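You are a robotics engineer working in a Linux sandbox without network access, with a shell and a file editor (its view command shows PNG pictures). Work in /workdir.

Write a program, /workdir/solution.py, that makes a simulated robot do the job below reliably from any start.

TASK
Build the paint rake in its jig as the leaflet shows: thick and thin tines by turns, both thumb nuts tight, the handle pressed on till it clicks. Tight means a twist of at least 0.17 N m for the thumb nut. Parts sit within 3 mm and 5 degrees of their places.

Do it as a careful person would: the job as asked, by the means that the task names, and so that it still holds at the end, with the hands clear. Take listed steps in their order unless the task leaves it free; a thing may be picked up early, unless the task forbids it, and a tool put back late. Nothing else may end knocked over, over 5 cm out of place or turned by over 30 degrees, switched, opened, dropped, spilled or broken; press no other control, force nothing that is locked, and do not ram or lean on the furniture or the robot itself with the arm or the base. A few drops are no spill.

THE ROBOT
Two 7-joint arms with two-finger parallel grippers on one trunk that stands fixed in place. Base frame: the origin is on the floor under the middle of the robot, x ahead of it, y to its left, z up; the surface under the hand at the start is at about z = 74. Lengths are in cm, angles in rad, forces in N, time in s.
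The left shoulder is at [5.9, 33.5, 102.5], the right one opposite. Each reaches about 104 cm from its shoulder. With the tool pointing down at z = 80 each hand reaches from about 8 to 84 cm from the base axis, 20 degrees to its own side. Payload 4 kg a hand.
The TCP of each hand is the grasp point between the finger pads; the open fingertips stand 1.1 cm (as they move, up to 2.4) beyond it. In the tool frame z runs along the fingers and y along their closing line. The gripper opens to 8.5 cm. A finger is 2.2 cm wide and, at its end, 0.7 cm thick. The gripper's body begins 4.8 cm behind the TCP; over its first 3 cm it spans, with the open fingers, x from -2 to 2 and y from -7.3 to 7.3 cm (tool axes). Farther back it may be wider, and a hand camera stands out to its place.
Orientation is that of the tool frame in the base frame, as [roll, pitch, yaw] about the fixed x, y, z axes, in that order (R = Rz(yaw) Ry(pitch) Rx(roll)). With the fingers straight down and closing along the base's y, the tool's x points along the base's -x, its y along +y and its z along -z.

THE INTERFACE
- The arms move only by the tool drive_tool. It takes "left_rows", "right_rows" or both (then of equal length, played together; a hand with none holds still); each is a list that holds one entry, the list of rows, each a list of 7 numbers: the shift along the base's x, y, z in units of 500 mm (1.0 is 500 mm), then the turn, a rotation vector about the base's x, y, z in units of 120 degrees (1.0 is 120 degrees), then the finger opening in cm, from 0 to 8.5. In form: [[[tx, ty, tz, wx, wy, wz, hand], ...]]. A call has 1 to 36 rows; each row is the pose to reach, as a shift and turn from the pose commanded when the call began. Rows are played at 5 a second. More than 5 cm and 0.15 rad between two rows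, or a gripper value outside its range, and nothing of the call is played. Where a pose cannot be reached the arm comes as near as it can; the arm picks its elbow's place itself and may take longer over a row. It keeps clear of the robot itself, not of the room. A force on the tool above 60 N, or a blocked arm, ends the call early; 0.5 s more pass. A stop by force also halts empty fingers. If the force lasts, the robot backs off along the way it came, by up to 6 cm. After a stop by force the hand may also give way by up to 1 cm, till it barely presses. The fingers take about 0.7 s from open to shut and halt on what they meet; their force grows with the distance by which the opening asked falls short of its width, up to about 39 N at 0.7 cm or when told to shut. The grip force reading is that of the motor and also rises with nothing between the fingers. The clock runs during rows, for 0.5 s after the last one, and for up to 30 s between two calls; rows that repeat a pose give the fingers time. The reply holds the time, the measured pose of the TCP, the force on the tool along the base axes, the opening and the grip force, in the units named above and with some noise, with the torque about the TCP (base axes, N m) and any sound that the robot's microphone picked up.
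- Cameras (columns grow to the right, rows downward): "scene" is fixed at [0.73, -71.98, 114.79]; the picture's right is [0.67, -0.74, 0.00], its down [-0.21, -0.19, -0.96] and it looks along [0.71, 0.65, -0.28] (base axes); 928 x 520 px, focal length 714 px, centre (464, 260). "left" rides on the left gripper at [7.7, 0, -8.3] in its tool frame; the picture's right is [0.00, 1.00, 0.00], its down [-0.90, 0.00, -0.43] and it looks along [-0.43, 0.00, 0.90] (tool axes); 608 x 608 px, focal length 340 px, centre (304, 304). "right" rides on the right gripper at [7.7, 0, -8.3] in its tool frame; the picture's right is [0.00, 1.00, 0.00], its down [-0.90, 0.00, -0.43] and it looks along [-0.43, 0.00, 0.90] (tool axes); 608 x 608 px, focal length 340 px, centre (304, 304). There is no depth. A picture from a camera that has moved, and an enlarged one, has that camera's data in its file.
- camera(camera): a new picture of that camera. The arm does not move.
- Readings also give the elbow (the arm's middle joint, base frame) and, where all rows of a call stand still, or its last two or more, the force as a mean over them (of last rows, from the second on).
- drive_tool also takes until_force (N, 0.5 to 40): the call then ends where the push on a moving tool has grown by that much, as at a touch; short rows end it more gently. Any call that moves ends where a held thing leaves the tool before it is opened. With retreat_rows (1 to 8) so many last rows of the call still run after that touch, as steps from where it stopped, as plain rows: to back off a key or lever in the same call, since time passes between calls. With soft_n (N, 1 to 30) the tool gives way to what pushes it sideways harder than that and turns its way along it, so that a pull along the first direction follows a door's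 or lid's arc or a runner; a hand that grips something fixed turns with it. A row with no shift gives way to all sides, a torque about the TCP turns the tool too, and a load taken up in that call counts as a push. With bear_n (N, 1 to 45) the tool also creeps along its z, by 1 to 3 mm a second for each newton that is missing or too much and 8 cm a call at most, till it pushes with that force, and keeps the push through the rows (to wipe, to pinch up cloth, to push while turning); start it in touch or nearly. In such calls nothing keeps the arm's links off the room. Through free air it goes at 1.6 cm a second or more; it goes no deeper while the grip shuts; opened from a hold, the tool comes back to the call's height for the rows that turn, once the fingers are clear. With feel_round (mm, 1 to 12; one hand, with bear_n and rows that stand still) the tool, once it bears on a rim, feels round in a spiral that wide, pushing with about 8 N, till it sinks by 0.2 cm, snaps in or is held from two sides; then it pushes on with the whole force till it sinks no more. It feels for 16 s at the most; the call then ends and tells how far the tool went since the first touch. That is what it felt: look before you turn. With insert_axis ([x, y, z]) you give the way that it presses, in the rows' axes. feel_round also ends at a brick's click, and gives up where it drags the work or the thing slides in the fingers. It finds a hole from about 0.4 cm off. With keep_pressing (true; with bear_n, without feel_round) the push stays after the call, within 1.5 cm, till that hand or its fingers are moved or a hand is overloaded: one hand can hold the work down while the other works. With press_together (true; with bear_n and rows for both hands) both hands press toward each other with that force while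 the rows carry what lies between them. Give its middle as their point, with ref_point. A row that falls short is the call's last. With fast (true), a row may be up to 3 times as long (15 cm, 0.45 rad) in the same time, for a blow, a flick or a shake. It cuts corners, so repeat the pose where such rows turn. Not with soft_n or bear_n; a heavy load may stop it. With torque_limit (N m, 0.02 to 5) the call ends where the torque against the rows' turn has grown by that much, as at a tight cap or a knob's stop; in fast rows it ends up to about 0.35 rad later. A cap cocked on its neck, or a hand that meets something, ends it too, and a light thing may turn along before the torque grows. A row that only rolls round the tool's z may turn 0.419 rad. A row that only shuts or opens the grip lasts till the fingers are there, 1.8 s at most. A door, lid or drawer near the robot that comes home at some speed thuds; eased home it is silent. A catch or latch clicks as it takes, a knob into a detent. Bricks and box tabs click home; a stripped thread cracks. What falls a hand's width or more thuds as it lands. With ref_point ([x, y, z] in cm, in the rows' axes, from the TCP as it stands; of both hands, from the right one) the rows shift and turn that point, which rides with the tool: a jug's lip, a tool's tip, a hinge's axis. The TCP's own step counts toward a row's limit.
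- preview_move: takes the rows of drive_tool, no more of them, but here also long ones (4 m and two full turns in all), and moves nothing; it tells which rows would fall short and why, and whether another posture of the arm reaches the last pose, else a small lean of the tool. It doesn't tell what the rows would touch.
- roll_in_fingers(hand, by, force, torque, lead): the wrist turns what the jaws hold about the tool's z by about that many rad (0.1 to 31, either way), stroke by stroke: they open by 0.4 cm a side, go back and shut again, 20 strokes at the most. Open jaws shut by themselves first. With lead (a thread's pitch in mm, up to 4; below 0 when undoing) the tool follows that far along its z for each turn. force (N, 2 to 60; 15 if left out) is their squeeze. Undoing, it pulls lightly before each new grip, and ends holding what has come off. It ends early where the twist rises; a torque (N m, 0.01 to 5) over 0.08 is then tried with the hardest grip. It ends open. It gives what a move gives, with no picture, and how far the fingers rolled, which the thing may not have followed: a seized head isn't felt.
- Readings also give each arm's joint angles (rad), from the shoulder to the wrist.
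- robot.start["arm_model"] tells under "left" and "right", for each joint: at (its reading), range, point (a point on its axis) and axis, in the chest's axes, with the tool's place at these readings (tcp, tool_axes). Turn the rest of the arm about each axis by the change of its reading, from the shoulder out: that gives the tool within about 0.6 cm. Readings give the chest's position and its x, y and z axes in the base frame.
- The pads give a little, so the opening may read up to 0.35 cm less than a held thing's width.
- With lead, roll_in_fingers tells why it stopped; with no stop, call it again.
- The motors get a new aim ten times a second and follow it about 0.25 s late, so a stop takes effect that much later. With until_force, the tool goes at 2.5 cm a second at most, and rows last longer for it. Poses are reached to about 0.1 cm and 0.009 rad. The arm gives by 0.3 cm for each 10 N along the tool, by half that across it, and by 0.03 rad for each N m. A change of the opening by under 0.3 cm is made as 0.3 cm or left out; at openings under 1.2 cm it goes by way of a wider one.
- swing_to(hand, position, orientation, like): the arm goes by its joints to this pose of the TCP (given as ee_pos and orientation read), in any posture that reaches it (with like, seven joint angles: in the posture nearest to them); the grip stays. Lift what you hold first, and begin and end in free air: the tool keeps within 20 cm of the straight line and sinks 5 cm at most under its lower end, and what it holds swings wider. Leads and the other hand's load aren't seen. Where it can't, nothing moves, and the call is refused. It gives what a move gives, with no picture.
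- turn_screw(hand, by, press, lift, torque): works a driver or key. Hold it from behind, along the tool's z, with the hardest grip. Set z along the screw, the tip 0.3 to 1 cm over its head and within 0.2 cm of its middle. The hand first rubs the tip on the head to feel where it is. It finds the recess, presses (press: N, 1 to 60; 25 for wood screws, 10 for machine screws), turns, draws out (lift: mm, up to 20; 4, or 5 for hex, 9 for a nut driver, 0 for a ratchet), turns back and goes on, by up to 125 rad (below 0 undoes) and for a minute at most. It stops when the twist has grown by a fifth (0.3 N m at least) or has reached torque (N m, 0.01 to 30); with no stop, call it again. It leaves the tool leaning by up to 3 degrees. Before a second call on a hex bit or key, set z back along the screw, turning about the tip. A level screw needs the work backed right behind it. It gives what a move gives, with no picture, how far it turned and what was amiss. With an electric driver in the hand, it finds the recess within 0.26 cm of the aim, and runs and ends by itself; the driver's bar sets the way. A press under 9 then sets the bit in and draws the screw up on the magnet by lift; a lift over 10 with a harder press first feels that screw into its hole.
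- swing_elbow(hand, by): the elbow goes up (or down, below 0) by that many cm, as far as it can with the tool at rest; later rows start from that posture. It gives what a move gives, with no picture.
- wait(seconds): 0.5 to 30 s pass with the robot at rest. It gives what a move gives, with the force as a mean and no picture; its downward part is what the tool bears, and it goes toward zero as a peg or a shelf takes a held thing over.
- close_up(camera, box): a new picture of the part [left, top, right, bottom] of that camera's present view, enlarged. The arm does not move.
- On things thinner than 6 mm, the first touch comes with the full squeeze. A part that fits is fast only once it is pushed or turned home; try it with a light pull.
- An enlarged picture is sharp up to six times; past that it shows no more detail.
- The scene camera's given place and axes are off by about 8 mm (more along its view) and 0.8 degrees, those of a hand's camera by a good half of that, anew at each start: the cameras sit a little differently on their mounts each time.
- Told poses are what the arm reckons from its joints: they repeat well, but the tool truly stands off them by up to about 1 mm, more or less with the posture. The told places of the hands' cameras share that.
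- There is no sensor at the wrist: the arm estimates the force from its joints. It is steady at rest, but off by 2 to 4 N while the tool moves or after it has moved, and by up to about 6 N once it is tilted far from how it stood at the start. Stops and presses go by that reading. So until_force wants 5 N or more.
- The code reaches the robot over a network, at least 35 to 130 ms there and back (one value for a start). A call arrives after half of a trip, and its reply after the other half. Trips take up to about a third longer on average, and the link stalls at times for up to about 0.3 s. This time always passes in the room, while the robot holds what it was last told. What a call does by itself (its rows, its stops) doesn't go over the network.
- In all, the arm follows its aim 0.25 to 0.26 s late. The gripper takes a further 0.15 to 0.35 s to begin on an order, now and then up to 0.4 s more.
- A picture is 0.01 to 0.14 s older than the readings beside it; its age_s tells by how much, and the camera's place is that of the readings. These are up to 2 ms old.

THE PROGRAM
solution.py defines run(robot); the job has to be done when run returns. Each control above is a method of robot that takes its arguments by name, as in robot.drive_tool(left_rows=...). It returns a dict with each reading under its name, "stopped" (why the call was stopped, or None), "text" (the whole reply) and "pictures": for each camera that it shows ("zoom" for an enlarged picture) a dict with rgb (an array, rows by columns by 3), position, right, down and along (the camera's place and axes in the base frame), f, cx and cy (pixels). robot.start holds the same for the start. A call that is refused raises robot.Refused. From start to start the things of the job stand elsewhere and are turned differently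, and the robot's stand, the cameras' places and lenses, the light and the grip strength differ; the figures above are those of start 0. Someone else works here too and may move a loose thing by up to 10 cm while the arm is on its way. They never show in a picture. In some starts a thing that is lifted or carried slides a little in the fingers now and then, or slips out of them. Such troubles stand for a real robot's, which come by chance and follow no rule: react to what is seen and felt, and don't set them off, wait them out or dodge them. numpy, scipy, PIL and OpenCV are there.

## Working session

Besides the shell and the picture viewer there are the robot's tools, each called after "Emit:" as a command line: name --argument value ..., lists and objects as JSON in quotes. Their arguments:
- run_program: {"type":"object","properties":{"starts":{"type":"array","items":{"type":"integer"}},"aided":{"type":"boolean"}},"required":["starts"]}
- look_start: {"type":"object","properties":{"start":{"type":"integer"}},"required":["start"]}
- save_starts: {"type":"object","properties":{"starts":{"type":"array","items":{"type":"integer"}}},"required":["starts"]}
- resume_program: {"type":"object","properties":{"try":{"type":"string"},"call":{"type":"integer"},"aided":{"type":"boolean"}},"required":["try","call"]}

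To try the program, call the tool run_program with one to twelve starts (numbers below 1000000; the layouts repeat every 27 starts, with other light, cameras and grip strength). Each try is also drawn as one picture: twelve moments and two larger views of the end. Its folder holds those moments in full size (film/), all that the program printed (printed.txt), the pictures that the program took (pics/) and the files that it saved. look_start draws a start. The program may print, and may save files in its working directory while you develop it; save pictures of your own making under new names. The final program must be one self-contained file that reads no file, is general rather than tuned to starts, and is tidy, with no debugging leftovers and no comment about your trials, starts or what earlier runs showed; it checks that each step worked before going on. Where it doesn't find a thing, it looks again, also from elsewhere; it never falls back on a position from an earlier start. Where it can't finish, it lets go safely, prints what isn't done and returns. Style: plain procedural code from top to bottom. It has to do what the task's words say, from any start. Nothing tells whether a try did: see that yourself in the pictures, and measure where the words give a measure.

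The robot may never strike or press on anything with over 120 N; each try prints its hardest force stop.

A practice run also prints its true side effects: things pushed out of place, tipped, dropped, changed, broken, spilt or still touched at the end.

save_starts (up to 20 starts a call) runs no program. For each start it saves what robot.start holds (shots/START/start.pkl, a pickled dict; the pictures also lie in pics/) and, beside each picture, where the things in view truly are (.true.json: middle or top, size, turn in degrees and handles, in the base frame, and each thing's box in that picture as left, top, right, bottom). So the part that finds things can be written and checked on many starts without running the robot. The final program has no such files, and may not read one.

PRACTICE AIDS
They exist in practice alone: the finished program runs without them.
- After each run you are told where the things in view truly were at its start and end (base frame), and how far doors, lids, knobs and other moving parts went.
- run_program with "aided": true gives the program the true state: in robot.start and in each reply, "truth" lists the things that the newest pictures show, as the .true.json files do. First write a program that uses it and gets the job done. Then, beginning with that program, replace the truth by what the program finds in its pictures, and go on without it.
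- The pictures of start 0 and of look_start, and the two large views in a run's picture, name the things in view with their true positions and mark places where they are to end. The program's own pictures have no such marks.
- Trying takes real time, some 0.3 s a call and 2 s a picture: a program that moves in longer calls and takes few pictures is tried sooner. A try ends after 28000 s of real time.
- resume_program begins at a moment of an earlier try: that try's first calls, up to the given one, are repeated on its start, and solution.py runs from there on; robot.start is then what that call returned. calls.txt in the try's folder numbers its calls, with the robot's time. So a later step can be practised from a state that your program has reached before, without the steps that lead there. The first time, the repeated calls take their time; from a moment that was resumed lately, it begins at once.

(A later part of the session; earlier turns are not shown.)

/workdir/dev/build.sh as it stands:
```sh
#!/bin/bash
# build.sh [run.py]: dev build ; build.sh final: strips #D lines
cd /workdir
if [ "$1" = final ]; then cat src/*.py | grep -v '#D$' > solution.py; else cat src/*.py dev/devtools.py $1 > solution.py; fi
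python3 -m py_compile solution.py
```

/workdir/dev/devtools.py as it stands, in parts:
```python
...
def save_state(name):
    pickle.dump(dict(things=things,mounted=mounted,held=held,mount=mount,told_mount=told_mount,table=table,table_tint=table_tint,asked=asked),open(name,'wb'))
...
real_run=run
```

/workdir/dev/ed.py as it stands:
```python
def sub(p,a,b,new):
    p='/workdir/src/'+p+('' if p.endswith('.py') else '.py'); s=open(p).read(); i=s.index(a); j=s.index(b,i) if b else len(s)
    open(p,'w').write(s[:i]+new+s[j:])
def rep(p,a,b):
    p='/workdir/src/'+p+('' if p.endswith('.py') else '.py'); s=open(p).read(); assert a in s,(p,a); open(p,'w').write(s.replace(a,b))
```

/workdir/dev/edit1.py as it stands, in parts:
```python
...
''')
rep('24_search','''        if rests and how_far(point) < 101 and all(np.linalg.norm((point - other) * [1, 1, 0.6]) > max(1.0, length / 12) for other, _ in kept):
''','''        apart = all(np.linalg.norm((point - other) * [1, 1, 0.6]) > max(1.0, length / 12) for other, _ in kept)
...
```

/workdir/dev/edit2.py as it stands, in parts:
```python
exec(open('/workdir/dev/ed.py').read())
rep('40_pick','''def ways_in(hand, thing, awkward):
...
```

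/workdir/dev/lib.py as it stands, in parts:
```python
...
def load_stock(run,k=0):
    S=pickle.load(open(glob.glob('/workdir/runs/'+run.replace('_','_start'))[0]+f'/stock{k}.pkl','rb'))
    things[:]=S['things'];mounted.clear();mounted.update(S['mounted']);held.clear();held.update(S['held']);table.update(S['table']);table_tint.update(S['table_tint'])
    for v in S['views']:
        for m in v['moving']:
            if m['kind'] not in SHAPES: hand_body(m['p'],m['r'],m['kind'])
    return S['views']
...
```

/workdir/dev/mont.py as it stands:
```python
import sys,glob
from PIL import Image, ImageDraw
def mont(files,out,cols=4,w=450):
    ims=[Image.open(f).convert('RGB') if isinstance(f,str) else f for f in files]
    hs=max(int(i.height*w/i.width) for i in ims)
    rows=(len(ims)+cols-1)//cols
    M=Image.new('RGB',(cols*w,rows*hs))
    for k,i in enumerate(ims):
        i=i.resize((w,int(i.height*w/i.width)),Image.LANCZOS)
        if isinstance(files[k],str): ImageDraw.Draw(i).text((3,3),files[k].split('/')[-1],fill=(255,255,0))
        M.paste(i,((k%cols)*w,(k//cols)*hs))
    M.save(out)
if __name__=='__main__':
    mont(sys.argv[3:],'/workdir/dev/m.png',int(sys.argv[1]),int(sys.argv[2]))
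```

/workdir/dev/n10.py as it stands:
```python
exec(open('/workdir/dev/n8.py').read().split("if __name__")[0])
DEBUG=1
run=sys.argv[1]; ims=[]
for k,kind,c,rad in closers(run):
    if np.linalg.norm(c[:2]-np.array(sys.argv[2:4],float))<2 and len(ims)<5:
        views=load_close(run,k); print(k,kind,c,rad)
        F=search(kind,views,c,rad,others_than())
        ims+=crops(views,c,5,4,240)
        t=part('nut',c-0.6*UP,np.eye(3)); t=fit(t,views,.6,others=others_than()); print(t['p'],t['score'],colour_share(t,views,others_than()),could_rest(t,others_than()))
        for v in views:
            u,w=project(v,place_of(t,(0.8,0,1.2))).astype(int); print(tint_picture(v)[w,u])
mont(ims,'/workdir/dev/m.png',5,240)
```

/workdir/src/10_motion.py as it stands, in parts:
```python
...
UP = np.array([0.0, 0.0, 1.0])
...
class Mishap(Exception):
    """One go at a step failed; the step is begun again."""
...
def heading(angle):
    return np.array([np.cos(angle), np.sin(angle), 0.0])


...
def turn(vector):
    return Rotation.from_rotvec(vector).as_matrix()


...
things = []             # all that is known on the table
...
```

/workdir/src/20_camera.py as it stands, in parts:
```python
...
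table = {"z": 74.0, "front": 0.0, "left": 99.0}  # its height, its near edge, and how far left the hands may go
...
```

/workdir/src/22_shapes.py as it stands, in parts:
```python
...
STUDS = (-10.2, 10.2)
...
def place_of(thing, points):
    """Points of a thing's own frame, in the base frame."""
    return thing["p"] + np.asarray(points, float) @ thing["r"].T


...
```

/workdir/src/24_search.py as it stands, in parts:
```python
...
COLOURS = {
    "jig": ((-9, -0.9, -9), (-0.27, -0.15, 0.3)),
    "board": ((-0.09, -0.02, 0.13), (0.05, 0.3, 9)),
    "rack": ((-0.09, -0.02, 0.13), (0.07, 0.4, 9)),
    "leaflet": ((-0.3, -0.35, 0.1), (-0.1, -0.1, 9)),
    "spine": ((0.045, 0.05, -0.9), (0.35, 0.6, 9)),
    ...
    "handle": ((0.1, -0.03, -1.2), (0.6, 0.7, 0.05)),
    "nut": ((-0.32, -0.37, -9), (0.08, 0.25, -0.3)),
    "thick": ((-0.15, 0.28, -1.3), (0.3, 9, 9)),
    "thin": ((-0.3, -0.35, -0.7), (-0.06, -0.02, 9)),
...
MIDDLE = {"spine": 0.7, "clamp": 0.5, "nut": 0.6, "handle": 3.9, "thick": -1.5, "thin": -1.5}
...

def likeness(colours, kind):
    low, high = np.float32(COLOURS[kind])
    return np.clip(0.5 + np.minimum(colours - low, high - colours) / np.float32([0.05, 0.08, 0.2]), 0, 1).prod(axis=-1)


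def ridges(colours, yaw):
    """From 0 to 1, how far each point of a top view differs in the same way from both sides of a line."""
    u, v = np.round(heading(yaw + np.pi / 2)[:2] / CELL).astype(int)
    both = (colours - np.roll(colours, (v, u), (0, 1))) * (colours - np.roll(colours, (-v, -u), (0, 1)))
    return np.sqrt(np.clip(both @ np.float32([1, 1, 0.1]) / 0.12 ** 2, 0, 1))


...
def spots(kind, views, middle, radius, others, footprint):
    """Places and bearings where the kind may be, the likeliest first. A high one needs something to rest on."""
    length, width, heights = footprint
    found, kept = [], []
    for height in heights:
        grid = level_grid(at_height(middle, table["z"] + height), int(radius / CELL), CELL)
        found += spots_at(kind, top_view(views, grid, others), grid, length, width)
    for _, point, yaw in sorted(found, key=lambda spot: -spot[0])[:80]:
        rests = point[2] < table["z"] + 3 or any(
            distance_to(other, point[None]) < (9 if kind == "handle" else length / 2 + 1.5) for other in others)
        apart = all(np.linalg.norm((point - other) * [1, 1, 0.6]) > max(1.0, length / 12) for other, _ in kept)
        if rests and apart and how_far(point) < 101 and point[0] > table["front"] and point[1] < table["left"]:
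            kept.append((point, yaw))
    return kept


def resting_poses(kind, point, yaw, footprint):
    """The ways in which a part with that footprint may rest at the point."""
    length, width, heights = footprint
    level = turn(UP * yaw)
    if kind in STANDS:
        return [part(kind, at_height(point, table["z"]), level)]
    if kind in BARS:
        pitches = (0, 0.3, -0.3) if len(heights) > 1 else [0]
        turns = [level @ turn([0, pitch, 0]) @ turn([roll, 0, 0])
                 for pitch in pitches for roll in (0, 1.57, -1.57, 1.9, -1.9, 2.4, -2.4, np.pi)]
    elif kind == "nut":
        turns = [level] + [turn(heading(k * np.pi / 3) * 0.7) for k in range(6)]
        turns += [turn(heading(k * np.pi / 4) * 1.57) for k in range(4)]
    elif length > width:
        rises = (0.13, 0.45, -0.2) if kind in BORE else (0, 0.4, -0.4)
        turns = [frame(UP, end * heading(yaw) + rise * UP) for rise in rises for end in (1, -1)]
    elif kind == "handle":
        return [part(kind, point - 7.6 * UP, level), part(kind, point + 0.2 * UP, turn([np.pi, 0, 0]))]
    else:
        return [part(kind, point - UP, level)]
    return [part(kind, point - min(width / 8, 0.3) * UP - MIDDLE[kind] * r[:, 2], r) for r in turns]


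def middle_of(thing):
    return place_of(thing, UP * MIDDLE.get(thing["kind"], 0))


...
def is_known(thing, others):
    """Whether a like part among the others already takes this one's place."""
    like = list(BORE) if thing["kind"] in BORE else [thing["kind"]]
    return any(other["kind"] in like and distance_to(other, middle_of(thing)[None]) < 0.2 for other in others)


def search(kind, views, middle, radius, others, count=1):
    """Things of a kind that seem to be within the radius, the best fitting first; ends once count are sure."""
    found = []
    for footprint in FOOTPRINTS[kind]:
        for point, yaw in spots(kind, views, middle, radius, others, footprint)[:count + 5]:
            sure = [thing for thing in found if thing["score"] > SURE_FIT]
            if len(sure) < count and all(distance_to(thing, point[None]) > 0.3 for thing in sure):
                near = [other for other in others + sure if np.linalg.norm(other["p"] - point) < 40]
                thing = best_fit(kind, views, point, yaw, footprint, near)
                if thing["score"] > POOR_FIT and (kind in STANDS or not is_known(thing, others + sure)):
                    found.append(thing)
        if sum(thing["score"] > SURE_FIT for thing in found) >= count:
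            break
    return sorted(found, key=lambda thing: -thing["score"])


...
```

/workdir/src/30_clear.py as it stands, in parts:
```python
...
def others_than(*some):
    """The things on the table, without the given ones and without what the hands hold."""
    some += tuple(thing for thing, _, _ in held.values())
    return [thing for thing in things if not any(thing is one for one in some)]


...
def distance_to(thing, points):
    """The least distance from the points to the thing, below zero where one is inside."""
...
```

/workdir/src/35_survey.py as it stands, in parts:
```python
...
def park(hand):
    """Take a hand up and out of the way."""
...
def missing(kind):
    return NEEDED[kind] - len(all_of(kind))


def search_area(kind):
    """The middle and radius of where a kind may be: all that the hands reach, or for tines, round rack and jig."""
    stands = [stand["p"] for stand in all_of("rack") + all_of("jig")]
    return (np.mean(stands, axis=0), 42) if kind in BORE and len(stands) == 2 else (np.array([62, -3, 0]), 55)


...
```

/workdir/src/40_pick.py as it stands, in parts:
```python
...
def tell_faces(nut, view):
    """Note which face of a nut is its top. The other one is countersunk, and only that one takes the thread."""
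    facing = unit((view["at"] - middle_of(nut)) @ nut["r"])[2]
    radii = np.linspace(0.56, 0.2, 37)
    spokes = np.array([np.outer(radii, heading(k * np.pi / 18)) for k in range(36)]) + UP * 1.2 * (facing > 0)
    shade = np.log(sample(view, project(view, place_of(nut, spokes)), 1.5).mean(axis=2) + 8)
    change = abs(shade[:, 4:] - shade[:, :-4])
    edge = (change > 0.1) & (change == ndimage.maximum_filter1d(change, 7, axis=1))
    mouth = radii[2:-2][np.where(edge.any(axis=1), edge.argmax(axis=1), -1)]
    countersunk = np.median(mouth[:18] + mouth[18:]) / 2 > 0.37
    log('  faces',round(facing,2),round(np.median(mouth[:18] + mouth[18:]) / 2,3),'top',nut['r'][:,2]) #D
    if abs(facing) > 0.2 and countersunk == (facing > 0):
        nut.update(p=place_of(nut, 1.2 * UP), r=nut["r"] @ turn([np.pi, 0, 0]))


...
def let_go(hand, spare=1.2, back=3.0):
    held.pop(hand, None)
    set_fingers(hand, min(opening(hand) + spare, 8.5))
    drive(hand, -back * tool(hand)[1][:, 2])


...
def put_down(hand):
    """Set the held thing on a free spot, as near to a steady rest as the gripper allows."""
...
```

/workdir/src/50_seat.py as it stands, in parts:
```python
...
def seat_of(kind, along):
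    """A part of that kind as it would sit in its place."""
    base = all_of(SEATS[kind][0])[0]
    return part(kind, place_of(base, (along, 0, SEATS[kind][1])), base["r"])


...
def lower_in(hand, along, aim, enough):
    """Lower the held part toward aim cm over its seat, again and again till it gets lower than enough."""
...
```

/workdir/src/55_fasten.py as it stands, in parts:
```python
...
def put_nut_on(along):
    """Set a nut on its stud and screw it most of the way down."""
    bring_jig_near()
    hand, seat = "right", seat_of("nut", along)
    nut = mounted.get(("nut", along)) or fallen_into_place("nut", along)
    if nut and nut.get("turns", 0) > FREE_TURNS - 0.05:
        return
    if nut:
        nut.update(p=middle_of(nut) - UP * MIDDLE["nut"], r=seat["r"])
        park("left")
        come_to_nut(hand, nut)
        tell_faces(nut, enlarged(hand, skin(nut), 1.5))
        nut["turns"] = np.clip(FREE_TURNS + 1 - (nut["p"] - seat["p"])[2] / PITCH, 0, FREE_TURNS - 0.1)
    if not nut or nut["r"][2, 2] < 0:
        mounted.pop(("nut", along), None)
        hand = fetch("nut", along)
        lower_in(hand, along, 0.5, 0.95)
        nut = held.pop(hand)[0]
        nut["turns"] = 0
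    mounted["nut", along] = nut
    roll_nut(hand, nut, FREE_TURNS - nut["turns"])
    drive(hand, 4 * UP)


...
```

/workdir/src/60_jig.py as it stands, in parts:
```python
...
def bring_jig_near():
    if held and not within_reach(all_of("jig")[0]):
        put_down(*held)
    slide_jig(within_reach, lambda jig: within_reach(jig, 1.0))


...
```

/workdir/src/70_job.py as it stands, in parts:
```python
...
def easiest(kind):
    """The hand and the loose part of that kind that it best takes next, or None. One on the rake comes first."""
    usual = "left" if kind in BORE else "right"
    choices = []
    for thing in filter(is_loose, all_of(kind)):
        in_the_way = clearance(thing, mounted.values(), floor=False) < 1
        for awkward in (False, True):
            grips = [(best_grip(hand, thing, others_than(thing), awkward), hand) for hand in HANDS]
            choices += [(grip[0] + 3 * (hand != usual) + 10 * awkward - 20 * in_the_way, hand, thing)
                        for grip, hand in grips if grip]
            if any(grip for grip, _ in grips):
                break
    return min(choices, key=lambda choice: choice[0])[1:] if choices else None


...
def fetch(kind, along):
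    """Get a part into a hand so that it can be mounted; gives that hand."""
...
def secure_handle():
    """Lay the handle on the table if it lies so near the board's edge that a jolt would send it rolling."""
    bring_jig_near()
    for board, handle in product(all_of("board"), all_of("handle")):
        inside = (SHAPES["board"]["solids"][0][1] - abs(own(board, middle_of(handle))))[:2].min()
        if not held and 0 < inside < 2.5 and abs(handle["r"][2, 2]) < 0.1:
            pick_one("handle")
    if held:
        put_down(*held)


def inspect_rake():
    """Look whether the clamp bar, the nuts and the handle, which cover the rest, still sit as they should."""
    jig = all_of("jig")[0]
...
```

```bash
cd /workdir; cat > /tmp/e7.py <<'E'
exec(open('/workdir/dev/ed.py').read())
rep('24_search','''    "nut": ((-0.32, -0.37, -9), (0.08, 0.25, -0.3)),
''','''    "nut": ((-0.32, -0.37, -9), (0.08, 0.25, -0.3), (-0.27, -0.37, -9), (-0.1, -0.13, 0.15)),   # dull, or with a sheen
''')
sub('24_search','def likeness','def ridges','''def likeness(colours, kind):
    bounds, softness = np.float32(COLOURS[kind]).reshape(-1, 2, 3), np.float32([0.05, 0.08, 0.2])
    return np.max([np.clip(0.5 + np.minimum(colours - low, high - colours) / softness, 0, 1).prod(axis=-1)
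                   for low, high in bounds], axis=0)


''')
rep('24_search','''        turns += [turn(heading(k * np.pi / 4) * 1.57) for k in range(4)]
''','''        turns += [turn(heading(k * np.pi / 4) * 1.57) for k in range(4)] + [turn([np.pi, 0, 0])]
''')
rep('24_search','''    found, kept = [], []
    for height in heights:''','''    found, kept = [], []
    if kind == "nut" and ("clamp", 0) in mounted:
        found += [(1, seat_of(kind, along)["p"] + 1.3 * UP, 0) for along in STUDS if (kind, along) not in mounted]
    for height in heights:''')
rep('40_pick','/ 2 > 0.37','/ 2 > 0.36')
rep('70_job','- 20 * in_the_way','- 100 * in_the_way')
rep('55_fasten','''    if nut:
        nut.update(p=middle_of(nut) - UP * MIDDLE["nut"], r=seat["r"])
        park("left")
''','''    if nut:
        if held:
            put_down(*held)
        nut.update(p=middle_of(nut) - UP * MIDDLE["nut"], r=seat["r"])
        park("left")
''')
E
python3 /tmp/e7.py; python3 dev/n10.py 046_start114 64.5 2.1 | cut -c1-160 | head -8; cat > dev/n11.py <<'E'
exec(open('/workdir/dev/lib.py').read())
for a in sys.argv[1:]:
    run,k=a.split(':'); views=load_stock(run,int(k)); t0=time.time()
    for kk in ('clamp','spine','handle'):
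        if missing(kk): things.extend(search(kk,views,*search_area(kk),others_than(),1)[:1])
    t0=time.time(); F=search('nut',views,*search_area('nut'),others_than(),missing('nut'))
    print(a,missing('nut'),'%.0fs'%(time.time()-t0),' '.join('%s %.2f up%.1f'%(middle_of(t).round(1),t['score'],t['r'][2,2]) for t in F[:4]))
E
ls runs/046_start114/stock*.pkl runs/046_start111/stock*.pkl runs/046_start112/stock*.pkl | tr '\n' ' ' | sed 's/runs.046_start//g'
```

```text
4 nut [64.51  2.09 83.92] 4.2
    nut [64.57  2.16 84.79] 0 [0.68 0.68 0.54 0.64 0.68 0.55 0.66 0.43 0.49 0.47 0.43 0.74] 0.73 0.96 [64.47  2.07 83.69]
[64.48  2.05 83.17] 0.6757157379956215 0.964497 True
[-0.18 -0.24 -0.3 ]
[-0.19 -0.23 -0.42]
[-0.19 -0.22 -0.4 ]
[-0.17 -0.24 -0.2 ]
[-0.17 -0.25 -0.29]
111/stock0.pkl 111/stock1.pkl 111/stock10.pkl 111/stock15.pkl 111/stock19.pkl 111/stock23.pkl 111/stock28.pkl 111/stock32.pkl 111/stock4.pkl 111/stock5.pkl 111/stock6.pkl 112/stock0.pkl 112/stock1.pkl 112/stock2.pkl 112/stock3.pkl 112/stock4.pkl 112/stock5.pkl 112/stock6.pkl 112/stock7.pkl 112/stock8.pkl 112/stock9.pkl 114/stock0.pkl 114/stock13.pkl 114/stock18.pkl 114/stock2.pkl 114/stock24.pkl 114/stock29.pkl 114/stock33.pkl 114/stock37.pkl 114/stock42.pkl 114/stock47.pkl 114/stock7.pkl 
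```

```bash
cd /workdir; A=$(ls runs/0[34]*/stock0.pkl | sed -E 's#runs/([0-9]+)_start([0-9]+)/.*#\1_\2:0#' | awk -F'[_:]' '!s[$2%27]++'); echo $A | wc -w; export OMP_NUM_THREADS=1; (python3 dev/n11.py 046_114:2 046_111:1 046_112:1 045_118:3 $(echo $A | cut -d' ' -f1-9) > /tmp/a.txt &  python3 dev/n11.py $(echo $A | cut -d' ' -f10-) > /tmp/b.txt; wait); cat /tmp/a.txt /tmp/b.txt | sed -e 's/\[ */[/g; s/  */ /g' | cut -c1-150
```

```text
19
046_114:2 2 11s [89.1 13.2 85.4] 0.70 up0.9 [71.7 -33.8 75.9] 0.67 up0.0 [71.7 -33.8 75.9] 0.67 up0.0 [64.5 2.1 83.9] 0.63 up1.0
046_111:1 2 13s [65.8 -1.5 83.8] 0.75 up1.0 [73.8 -57.1 75.1] 0.62 up0.1 [63.9 -16.9 75.5] 0.57 up0.1 [63.9 -16.9 75.5] 0.57 up0.1
046_112:1 2 1s [75.7 -27.4 75.4] 0.85 up1.0 [72.5 -22.5 75.4] 0.85 up1.0
045_118:3 2 18s [75.8 -13. 75.5] 0.72 up1.0 [72.6 -20.3 75.5] 0.69 up1.0 [72.6 -20.3 75.5] 0.68 up1.0 [72.6 -20.3 75.5] 0.68 up1.0
030_20:0 2 1s [75.7 -35.5 75.4] 0.84 up1.0 [74.8 -29.9 75.4] 0.83 up1.0
031_56:0 2 1s [75.6 -13.2 75.4] 0.84 up1.0 [77. -19.4 75.2] 0.78 up0.8 [83.6 -43.8 75.4] 0.62 up0.5
031_58:0 2 1s [72.5 -22.6 75.3] 0.83 up1.0 [75.7 -27.5 75.2] 0.81 up1.0
031_72:0 2 1s [69.9 -28.4 75.3] 0.87 up1.0 [65.5 -18.1 75.4] 0.86 up1.0
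032_49:0 2 1s [74.1 -19.2 75.2] 0.81 up0.8 [71.9 -30.8 75.4] 0.78 up1.0
032_50:0 2 1s [71.7 -17.6 75.2] 0.83 up0.7 [74.4 -28.8 75.5] 0.82 up1.0
032_51:0 2 1s [70.3 -29.3 75.4] 0.84 up1.0 [71. -18.9 75.1] 0.82 up0.7
032_52:0 2 1s [74.2 -29.9 75.4] 0.84 up1.0 [74.7 -19.7 75.4] 0.83 up1.0
032_53:0 2 1s [73.5 -17.1 75.5] 0.81 up1.0 [76.8 -25.8 75.2] 0.75 up0.8
032_61:0 2 1s [66.7 -25.6 75.5] 0.83 up1.0 [69.4 -16.5 75.5] 0.82 up1.0
032_63:0 2 1s [64.7 -23.6 75.4] 0.84 up1.0 [72. -21. 75.1] 0.77 up0.7
032_64:0 2 1s [72.5 -20.3 75.4] 0.79 up1.0 [75.8 -13. 75.4] 0.77 up1.0
034_54:0 2 1s [69.7 -20.5 75.4] 0.86 up1.0 [71.8 -26.4 75.1] 0.79 up0.8
034_55:0 2 1s [71.8 -24.6 75.4] 0.83 up1.0 [66.5 -13.9 75.5] 0.81 up1.0
034_57:0 2 1s [71.1 -16.8 75.5] 0.84 up1.0 [71.9 -8.9 75.5] 0.83 up1.0
034_59:0 2 1s [67.7 -26.9 75.4] 0.86 up1.0 [70.4 -18. 75.5] 0.85 up1.0
034_62:0 2 1s [75.2 -30.1 75.5] 0.84 up1.0 [77. -25.4 75.5] 0.80 up1.0
034_65:0 2 1s [68.3 -12.6 75.6] 0.84 up1.0 [66.4 -18.5 75.6] 0.83 up1.0
038_60:0 2 1s [74.9 -26.1 75.3] 0.76 up1.0 [81.7 -33.6 75.3] 0.70 up0.7
```

```bash
cd /workdir; cat > /tmp/e8.py <<'E'
exec(open('/workdir/dev/ed.py').read())
rep('24_search','''        rests = point[2] < table["z"] + 3 or any(
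            distance_to(other, point[None]) < (9 if kind == "handle" else length / 2 + 1.5) for other in others)
''','''        rests = point[2] < table["z"] + 3 or any(
            distance_to(other, point[None]) < (9 if kind == "handle" else length / 2 + 1.5)
            for other in others if other["kind"] != "leaflet")
''')
rep('24_search','''    return sorted(found, key=lambda thing: -thing["score"])
''','''    found.sort(key=lambda thing: -thing["score"])
    return [thing for k, thing in enumerate(found) if not is_known(thing, found[:k])]
''')
E
python3 /tmp/e8.py; python3 dev/n11.py 046_114:2 046_111:1 045_118:3| sed -e 's/\[ */[/g; s/  */ /g'
cat > dev/r12.py <<'E'
# nut turned upside-down on purpose and left on its stud, or a right-way-up nut left on a stud
MAX_MISHAPS=8
real_put_nut_on=put_nut_on; DONE=[]
def put_nut_on(along):
    global tell_faces,easiest
    if not DONE:
        DONE.append(1); keep=tell_faces,easiest
        try:
            bring_jig_near(); first=easiest('nut')[1]
            if MODE!=1:
                def tell_faces(nut,view):
                    nut.update(p=place_of(nut,1.2*UP),r=nut['r']@turn([np.pi,0,0])); keep[0](nut,view)
                    nut.update(p=place_of(nut,1.2*UP),r=nut['r']@turn([np.pi,0,0]))
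            easiest=lambda kind:('right',first)
            hand=fetch('nut',along)
            lower_in(hand,along if MODE!=2 else -along,0.5,0.95); let_go(hand,1.0,4.0)
        except Mishap: DONE.clear(); raise
        finally: tell_faces,easiest=keep
        raise Mishap('left on the stud')
    real_put_nut_on(along)
def run(bot):
    global MODE
    MODE=[0,0,1,2][int(abs(bot.start['pictures']['scene']['position'][0])*100)%4]
    print('mode',MODE)
    real_run(bot); save_state('state.pkl')
E
dev/build.sh dev/r12.py
```

```text
046_114:2 2 14s [71.7 -33.8 75.9] 0.68 up0.0 [64.5 2.1 83.9] 0.63 up1.0 [82.4 -38.4 75.6] 0.52 up0.3 [76.7 -53. 75.7] 0.46 up0.5
046_111:1 2 15s [65.8 -1.5 83.8] 0.75 up1.0 [73.8 -57.1 75.1] 0.62 up0.1 [63.9 -16.9 75.5] 0.57 up0.1 [79.9 -46. 74.9] 0.49 up0.6
045_118:3 2 18s [75.8 -13. 75.5] 0.72 up1.0 [72.6 -20.3 75.5] 0.69 up1.0 [79.6 -46.1 76. ] 0.52 up0.7 [42.2 -1.4 79.1] 0.45 up-0.0
```

Emit:
run_program --starts '[114,111,112,117]'

```text
start 114: the program ran to its end; ended at 1506 s after 828 calls; force stops 0; side effects: none; picture: runs/047_start114/film.png
truly, at the start (base frame, cm): rake jig middle [66.3, 1.9, 77.3], turned -2.0 degrees; rake spine middle [60.1, -33.1, 76.9], turned -79.0 degrees; thick tine middle [67.5, 16.4, 77.6], turned -90.0 degrees; thin tine middle [72.5, 29.6, 77.6], turned -90.0 degrees; thick tine middle [67.5, 29.6, 77.6], turned -90.0 degrees; thin tine middle [72.5, 20.8, 77.6], turned -90.0 degrees; thick tine middle [72.5, 25.2, 77.6], turned -90.0 degrees; thin tine middle [67.5, 20.8, 77.6], turned -90.0 degrees; thick tine middle [67.5, 25.2, 77.6], turned -90.0 degrees; clamp bar middle [71.7, -44.2, 76.1], turned -87.0 degrees; thumb nut middle [74.9, -26.1, 75.5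], turned 156.0 degrees; thumb nut middle [81.8, -33.6, 75.3], turned -38.0 degrees; rake handle middle [82.4, -42.4, 75.9], turned 48.0 degrees; parts board middle [71.4, -37.1, 74.4], turned -88.0 degrees; parts board middle [70.5, 23.0, 76.5], turned -90.0 degrees
truly, at the end (base frame, cm): rake jig middle [65.2, 2.0, 77.3], turned -2.0 degrees; rake spine middle [65.1, 2.0, 82.0], turned 178.0 degrees; thick tine middle [72.3, 1.8, 79.7], turned -47.0 degrees; thin tine middle [60.3, 2.2, 79.7], turned -48.0 degrees; thick tine middle [57.9, 2.2, 79.7], turned -47.0 degrees; thin tine middle [69.9, 1.8, 79.7], turned -47.0 degrees; thick tine middle [62.7, 2.1, 79.7], turned -53.0 degrees; thin tine middle [65.1, 2.0, 79.7], turned -46.0 degrees; thick tine middle [67.5, 2.0, 79.7], turned -48.0 degrees; clamp bar middle [65.0, 2.0, 83.4], turned 178.0 degrees; thumb nut middle [75.3, 1.7, 83.8], turned -135.0 degrees; thumb nut middle [54.9, 2.4, 83.8], turned 107.0 degrees; rake handle middle [65.0, 2.0, 87.1], turned -85.0 degrees; parts board middle [71.4, -37.1, 74.4], turned -88.0 degrees; paint-stained t-shirt middle [76.0, 48.5, 79.4], its own corners (two of the hem, then the upper outer ends) [[78.1, 57.8, 74.2], [77.7, 54.2, 74.1], [68.2, 58.3, 76.1], [74.4, 58.0, 74.2]], the middle of its top edge [76.2, 43.6, 83.9], 12% lying open; parts board middle [70.5, 23.0, 76.5], turned -90.0 degrees
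mode 0
At 602 s: left on the stud.
The rake is built.

start 111: the program ran to its end; ended at 1375 s after 723 calls; force stops 0; side effects: none; picture: runs/047_start111/film.png
truly, at the start (base frame, cm): rake jig middle [63.9, 13.5, 77.3], turned 143.0 degrees; rake spine middle [58.7, -22.4, 77.1], turned -89.0 degrees; thick tine middle [62.5, 31.4, 77.6], turned -90.0 degrees; thin tine middle [67.5, 44.6, 77.6], turned -90.0 degrees; thick tine middle [62.5, 44.6, 77.6], turned -90.0 degrees; thin tine middle [67.5, 35.8, 77.6], turned -90.0 degrees; thick tine middle [67.5, 40.2, 77.6], turned -90.0 degrees; thin tine middle [62.5, 35.8, 77.6], turned -90.0 degrees; thick tine middle [62.5, 40.2, 77.6], turned -90.0 degrees; clamp bar middle [65.6, -20.7, 76.1], turned -95.0 degrees; thumb nut middle [71.9, -8.9, 75.5], turned 9.0 degrees; thumb nut middle [71.1, -16.8, 75.5], turned -100.0 degrees; rake handle middle [81.2, -29.9, 75.4], turned 147.0 degrees; parts board middle [65.5, 38.0, 76.5], turned -90.0 degrees; parts board middle [67.3, -20.8, 74.4], turned -95.0 degrees
truly, at the end (base frame, cm): rake jig middle [63.5, 12.6, 77.3], turned 144.0 degrees; rake spine middle [63.5, 12.7, 82.0], turned 144.0 degrees; thick tine middle [69.4, 8.4, 79.7], turned -86.0 degrees; clamp bar middle [63.5, 12.7, 83.4], turned 144.0 degrees; thumb nut middle [71.7, 6.6, 83.8], turned -46.0 degrees; thumb nut middle [55.3, 18.7, 83.8], turned -129.0 degrees; rake handle middle [63.5, 12.7, 87.1], turned 81.0 degrees; parts board middle [65.5, 38.0, 76.5], turned -90.0 degrees; parts board middle [67.3, -20.8, 74.4], turned -95.0 degrees; paint-stained t-shirt middle [71.0, 63.5, 79.4], its own corners (two of the hem, then the upper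 outer ends) [[73.1, 72.8, 74.2], [72.8, 69.2, 74.1], [63.2, 73.3, 76.1], [69.4, 73.0, 74.2]], the middle of its top edge [71.2, 58.6, 83.9], 12% lying open
mode 0
At 524 s: left on the stud.
The rake is built.

start 112: the program ran to its end; ended at 1389 s after 769 calls; force stops 0; side effects: none; picture: runs/047_start112/film.png
truly, at the start (base frame, cm): rake jig middle [63.5, -5.6, 77.3], turned 146.0 degrees; rake spine middle [57.5, -39.0, 77.1], turned 80.0 degrees; thick tine middle [62.5, 21.4, 77.6], turned -90.0 degrees; thick tine middle [62.5, 34.6, 77.6], turned -90.0 degrees; thin tine middle [67.5, 25.8, 77.6], turned -90.0 degrees; thick tine middle [67.5, 30.2, 77.6], turned -90.0 degrees; thin tine middle [62.5, 25.8, 77.6], turned -90.0 degrees; thick tine middle [62.5, 30.2, 77.6], turned -90.0 degrees; clamp bar middle [64.8, -31.0, 76.1], turned -90.0 degrees; thumb nut middle [72.5, -22.5, 75.5], turned -90.0 degrees; thumb nut middle [75.7, -27.4, 75.5], turned -174.0 degrees; rake handle middle [70.9, -38.5, 76.3], turned 37.0 degrees; parts board middle [65.5, 28.0, 76.5], turned -90.0 degrees; parts board middle [66.5, -31.0, 74.4], turned -90.0 degrees; paint-stained t-shirt middle [71.0, 53.5, 79.4], its own corners (two of the hem, then the upper outer ends) [[73.1, 62.8, 74.2], [72.7, 59.2, 74.1], [63.2, 63.3, 76.1], [69.4, 63.0, 74.2]], the middle of its top edge [71.2, 48.6, 83.9], 12% lying open
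truly, at the end (base frame, cm): rake jig middle [62.6, -4.8, 77.3], turned 146.0 degrees; rake spine middle [62.6, -4.8, 82.0], turned -34.0 degrees; thick tine middle [68.6, -8.7, 79.7], turned -79.0 degrees; thin tine middle [58.6, -2.2, 79.7], turned -83.0 degrees; thick tine middle [56.6, -0.8, 79.7], turned -79.0 degrees; thin tine middle [62.5, -4.8, 79.7], turned -77.0 degrees; thick tine middle [60.5, -3.5, 79.7], turned -84.0 degrees; thin tine middle [66.6, -7.5, 79.7], turned -80.0 degrees; thick tine middle [64.5, -6.1, 79.7], turned -79.0 degrees; clamp bar middle [62.6, -4.9, 83.4], turned 146.0 degrees; thumb nut middle [54.1, 0.8, 83.8], turned 56.0 degrees; thumb nut middle [71.1, -10.4, 83.8], turned -6.0 degrees; rake handle middle [62.6, -4.9, 87.1], turned -103.0 degrees; parts board middle [65.4, 28.0, 76.5], turned -90.0 degrees; parts board middle [66.5, -31.0, 74.4], turned -90.0 degrees; paint-stained t-shirt middle [71.0, 53.5, 79.4], its own corners (two of the hem, then the upper outer ends) [[73.1, 62.8, 74.2], [72.7, 59.2, 74.1], [63.2, 63.3, 76.1], [69.4, 63.0, 74.2]], the middle of its top edge [71.2, 48.6, 83.9], 12% lying open
mode 2
At 206 s: the thick tine slipped out of the fingers.
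At 561 s: left on the stud.
The rake is built.

start 117: the program ran to its end; ended at 1130 s after 616 calls; force stops 0; side effects: none; picture: runs/047_start117/film.png
truly, at the start (base frame, cm): rake jig middle [53.5, -0.7, 77.3], turned 25.0 degrees; rake spine middle [50.8, -34.2, 77.1], turned 104.0 degrees; thick tine middle [57.5, 26.4, 77.6], turned -90.0 degrees; thin tine middle [62.5, 39.6, 77.6], turned -90.0 degrees; thick tine middle [57.5, 39.6, 77.6], turned -90.0 degrees; thin tine middle [62.5, 30.8, 77.6], turned -90.0 degrees; thick tine middle [62.5, 35.2, 77.6], turned -90.0 degrees; thin tine middle [57.5, 30.8, 77.6], turned -90.0 degrees; thick tine middle [57.5, 35.2, 77.6], turned -90.0 degrees; clamp bar middle [59.4, -26.4, 76.1], turned -94.0 degrees; thumb nut middle [71.9, -21.0, 75.3], turned 109.0 degrees; thumb nut middle [64.6, -23.6, 75.5], turned -171.0 degrees; rake handle middle [64.0, -45.8, 75.4], turned 87.0 degrees; parts board middle [61.0, -26.5, 74.4], turned -94.0 degrees; parts board middle [60.5, 33.0, 76.5], turned -90.0 degrees; leaflet middle [86.2, -4.6, 87.3], turned -90.0 degrees
truly, at the end (base frame, cm): rake jig middle [53.5, -0.7, 77.3], turned 25.0 degrees; rake spine middle [53.6, -0.7, 82.0], turned 25.0 degrees; thick tine middle [60.0, 2.4, 79.7], turned -42.0 degrees; thick tine middle [51.3, -1.7, 79.7], turned -20.0 degrees; thick tine middle [55.7, 0.3, 79.7], turned -20.0 degrees; clamp bar middle [53.6, -0.7, 83.4], turned -155.0 degrees; thumb nut middle [62.8, 3.6, 83.8], turned 88.0 degrees; thumb nut middle [44.3, -5.0, 83.8], turned 153.0 degrees; rake handle middle [53.6, -0.7, 87.1], turned -166.0 degrees; parts board middle [60.5, 33.0, 76.5], turned -90.0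 degrees; parts board middle [61.0, -26.5, 74.4], turned -94.0 degrees; paint-stained t-shirt middle [66.0, 58.5, 79.4], its own corners (two of the hem, then the upper outer ends) [[68.1, 67.9, 74.2], [67.7, 64.2, 74.1], [58.2, 68.3, 76.1], [64.4, 68.0, 74.2]], the middle of its top edge [66.2, 53.6, 83.9], 12% lying open
mode 1
At 416 s: left on the stud.
The rake is built.
```

```bash
cd /workdir && cat dev/build.sh && dev/build.sh final && wc solution.py
```

```text
#!/bin/bash
# build.sh [run.py]: dev build ; build.sh final: strips #D lines
cd /workdir
if [ "$1" = final ]; then cat src/*.py | grep -v '#D$' > solution.py; else cat src/*.py dev/devtools.py $1 > solution.py; fi
python3 -m py_compile solution.py
 2075 12902 95691 solution.py
```

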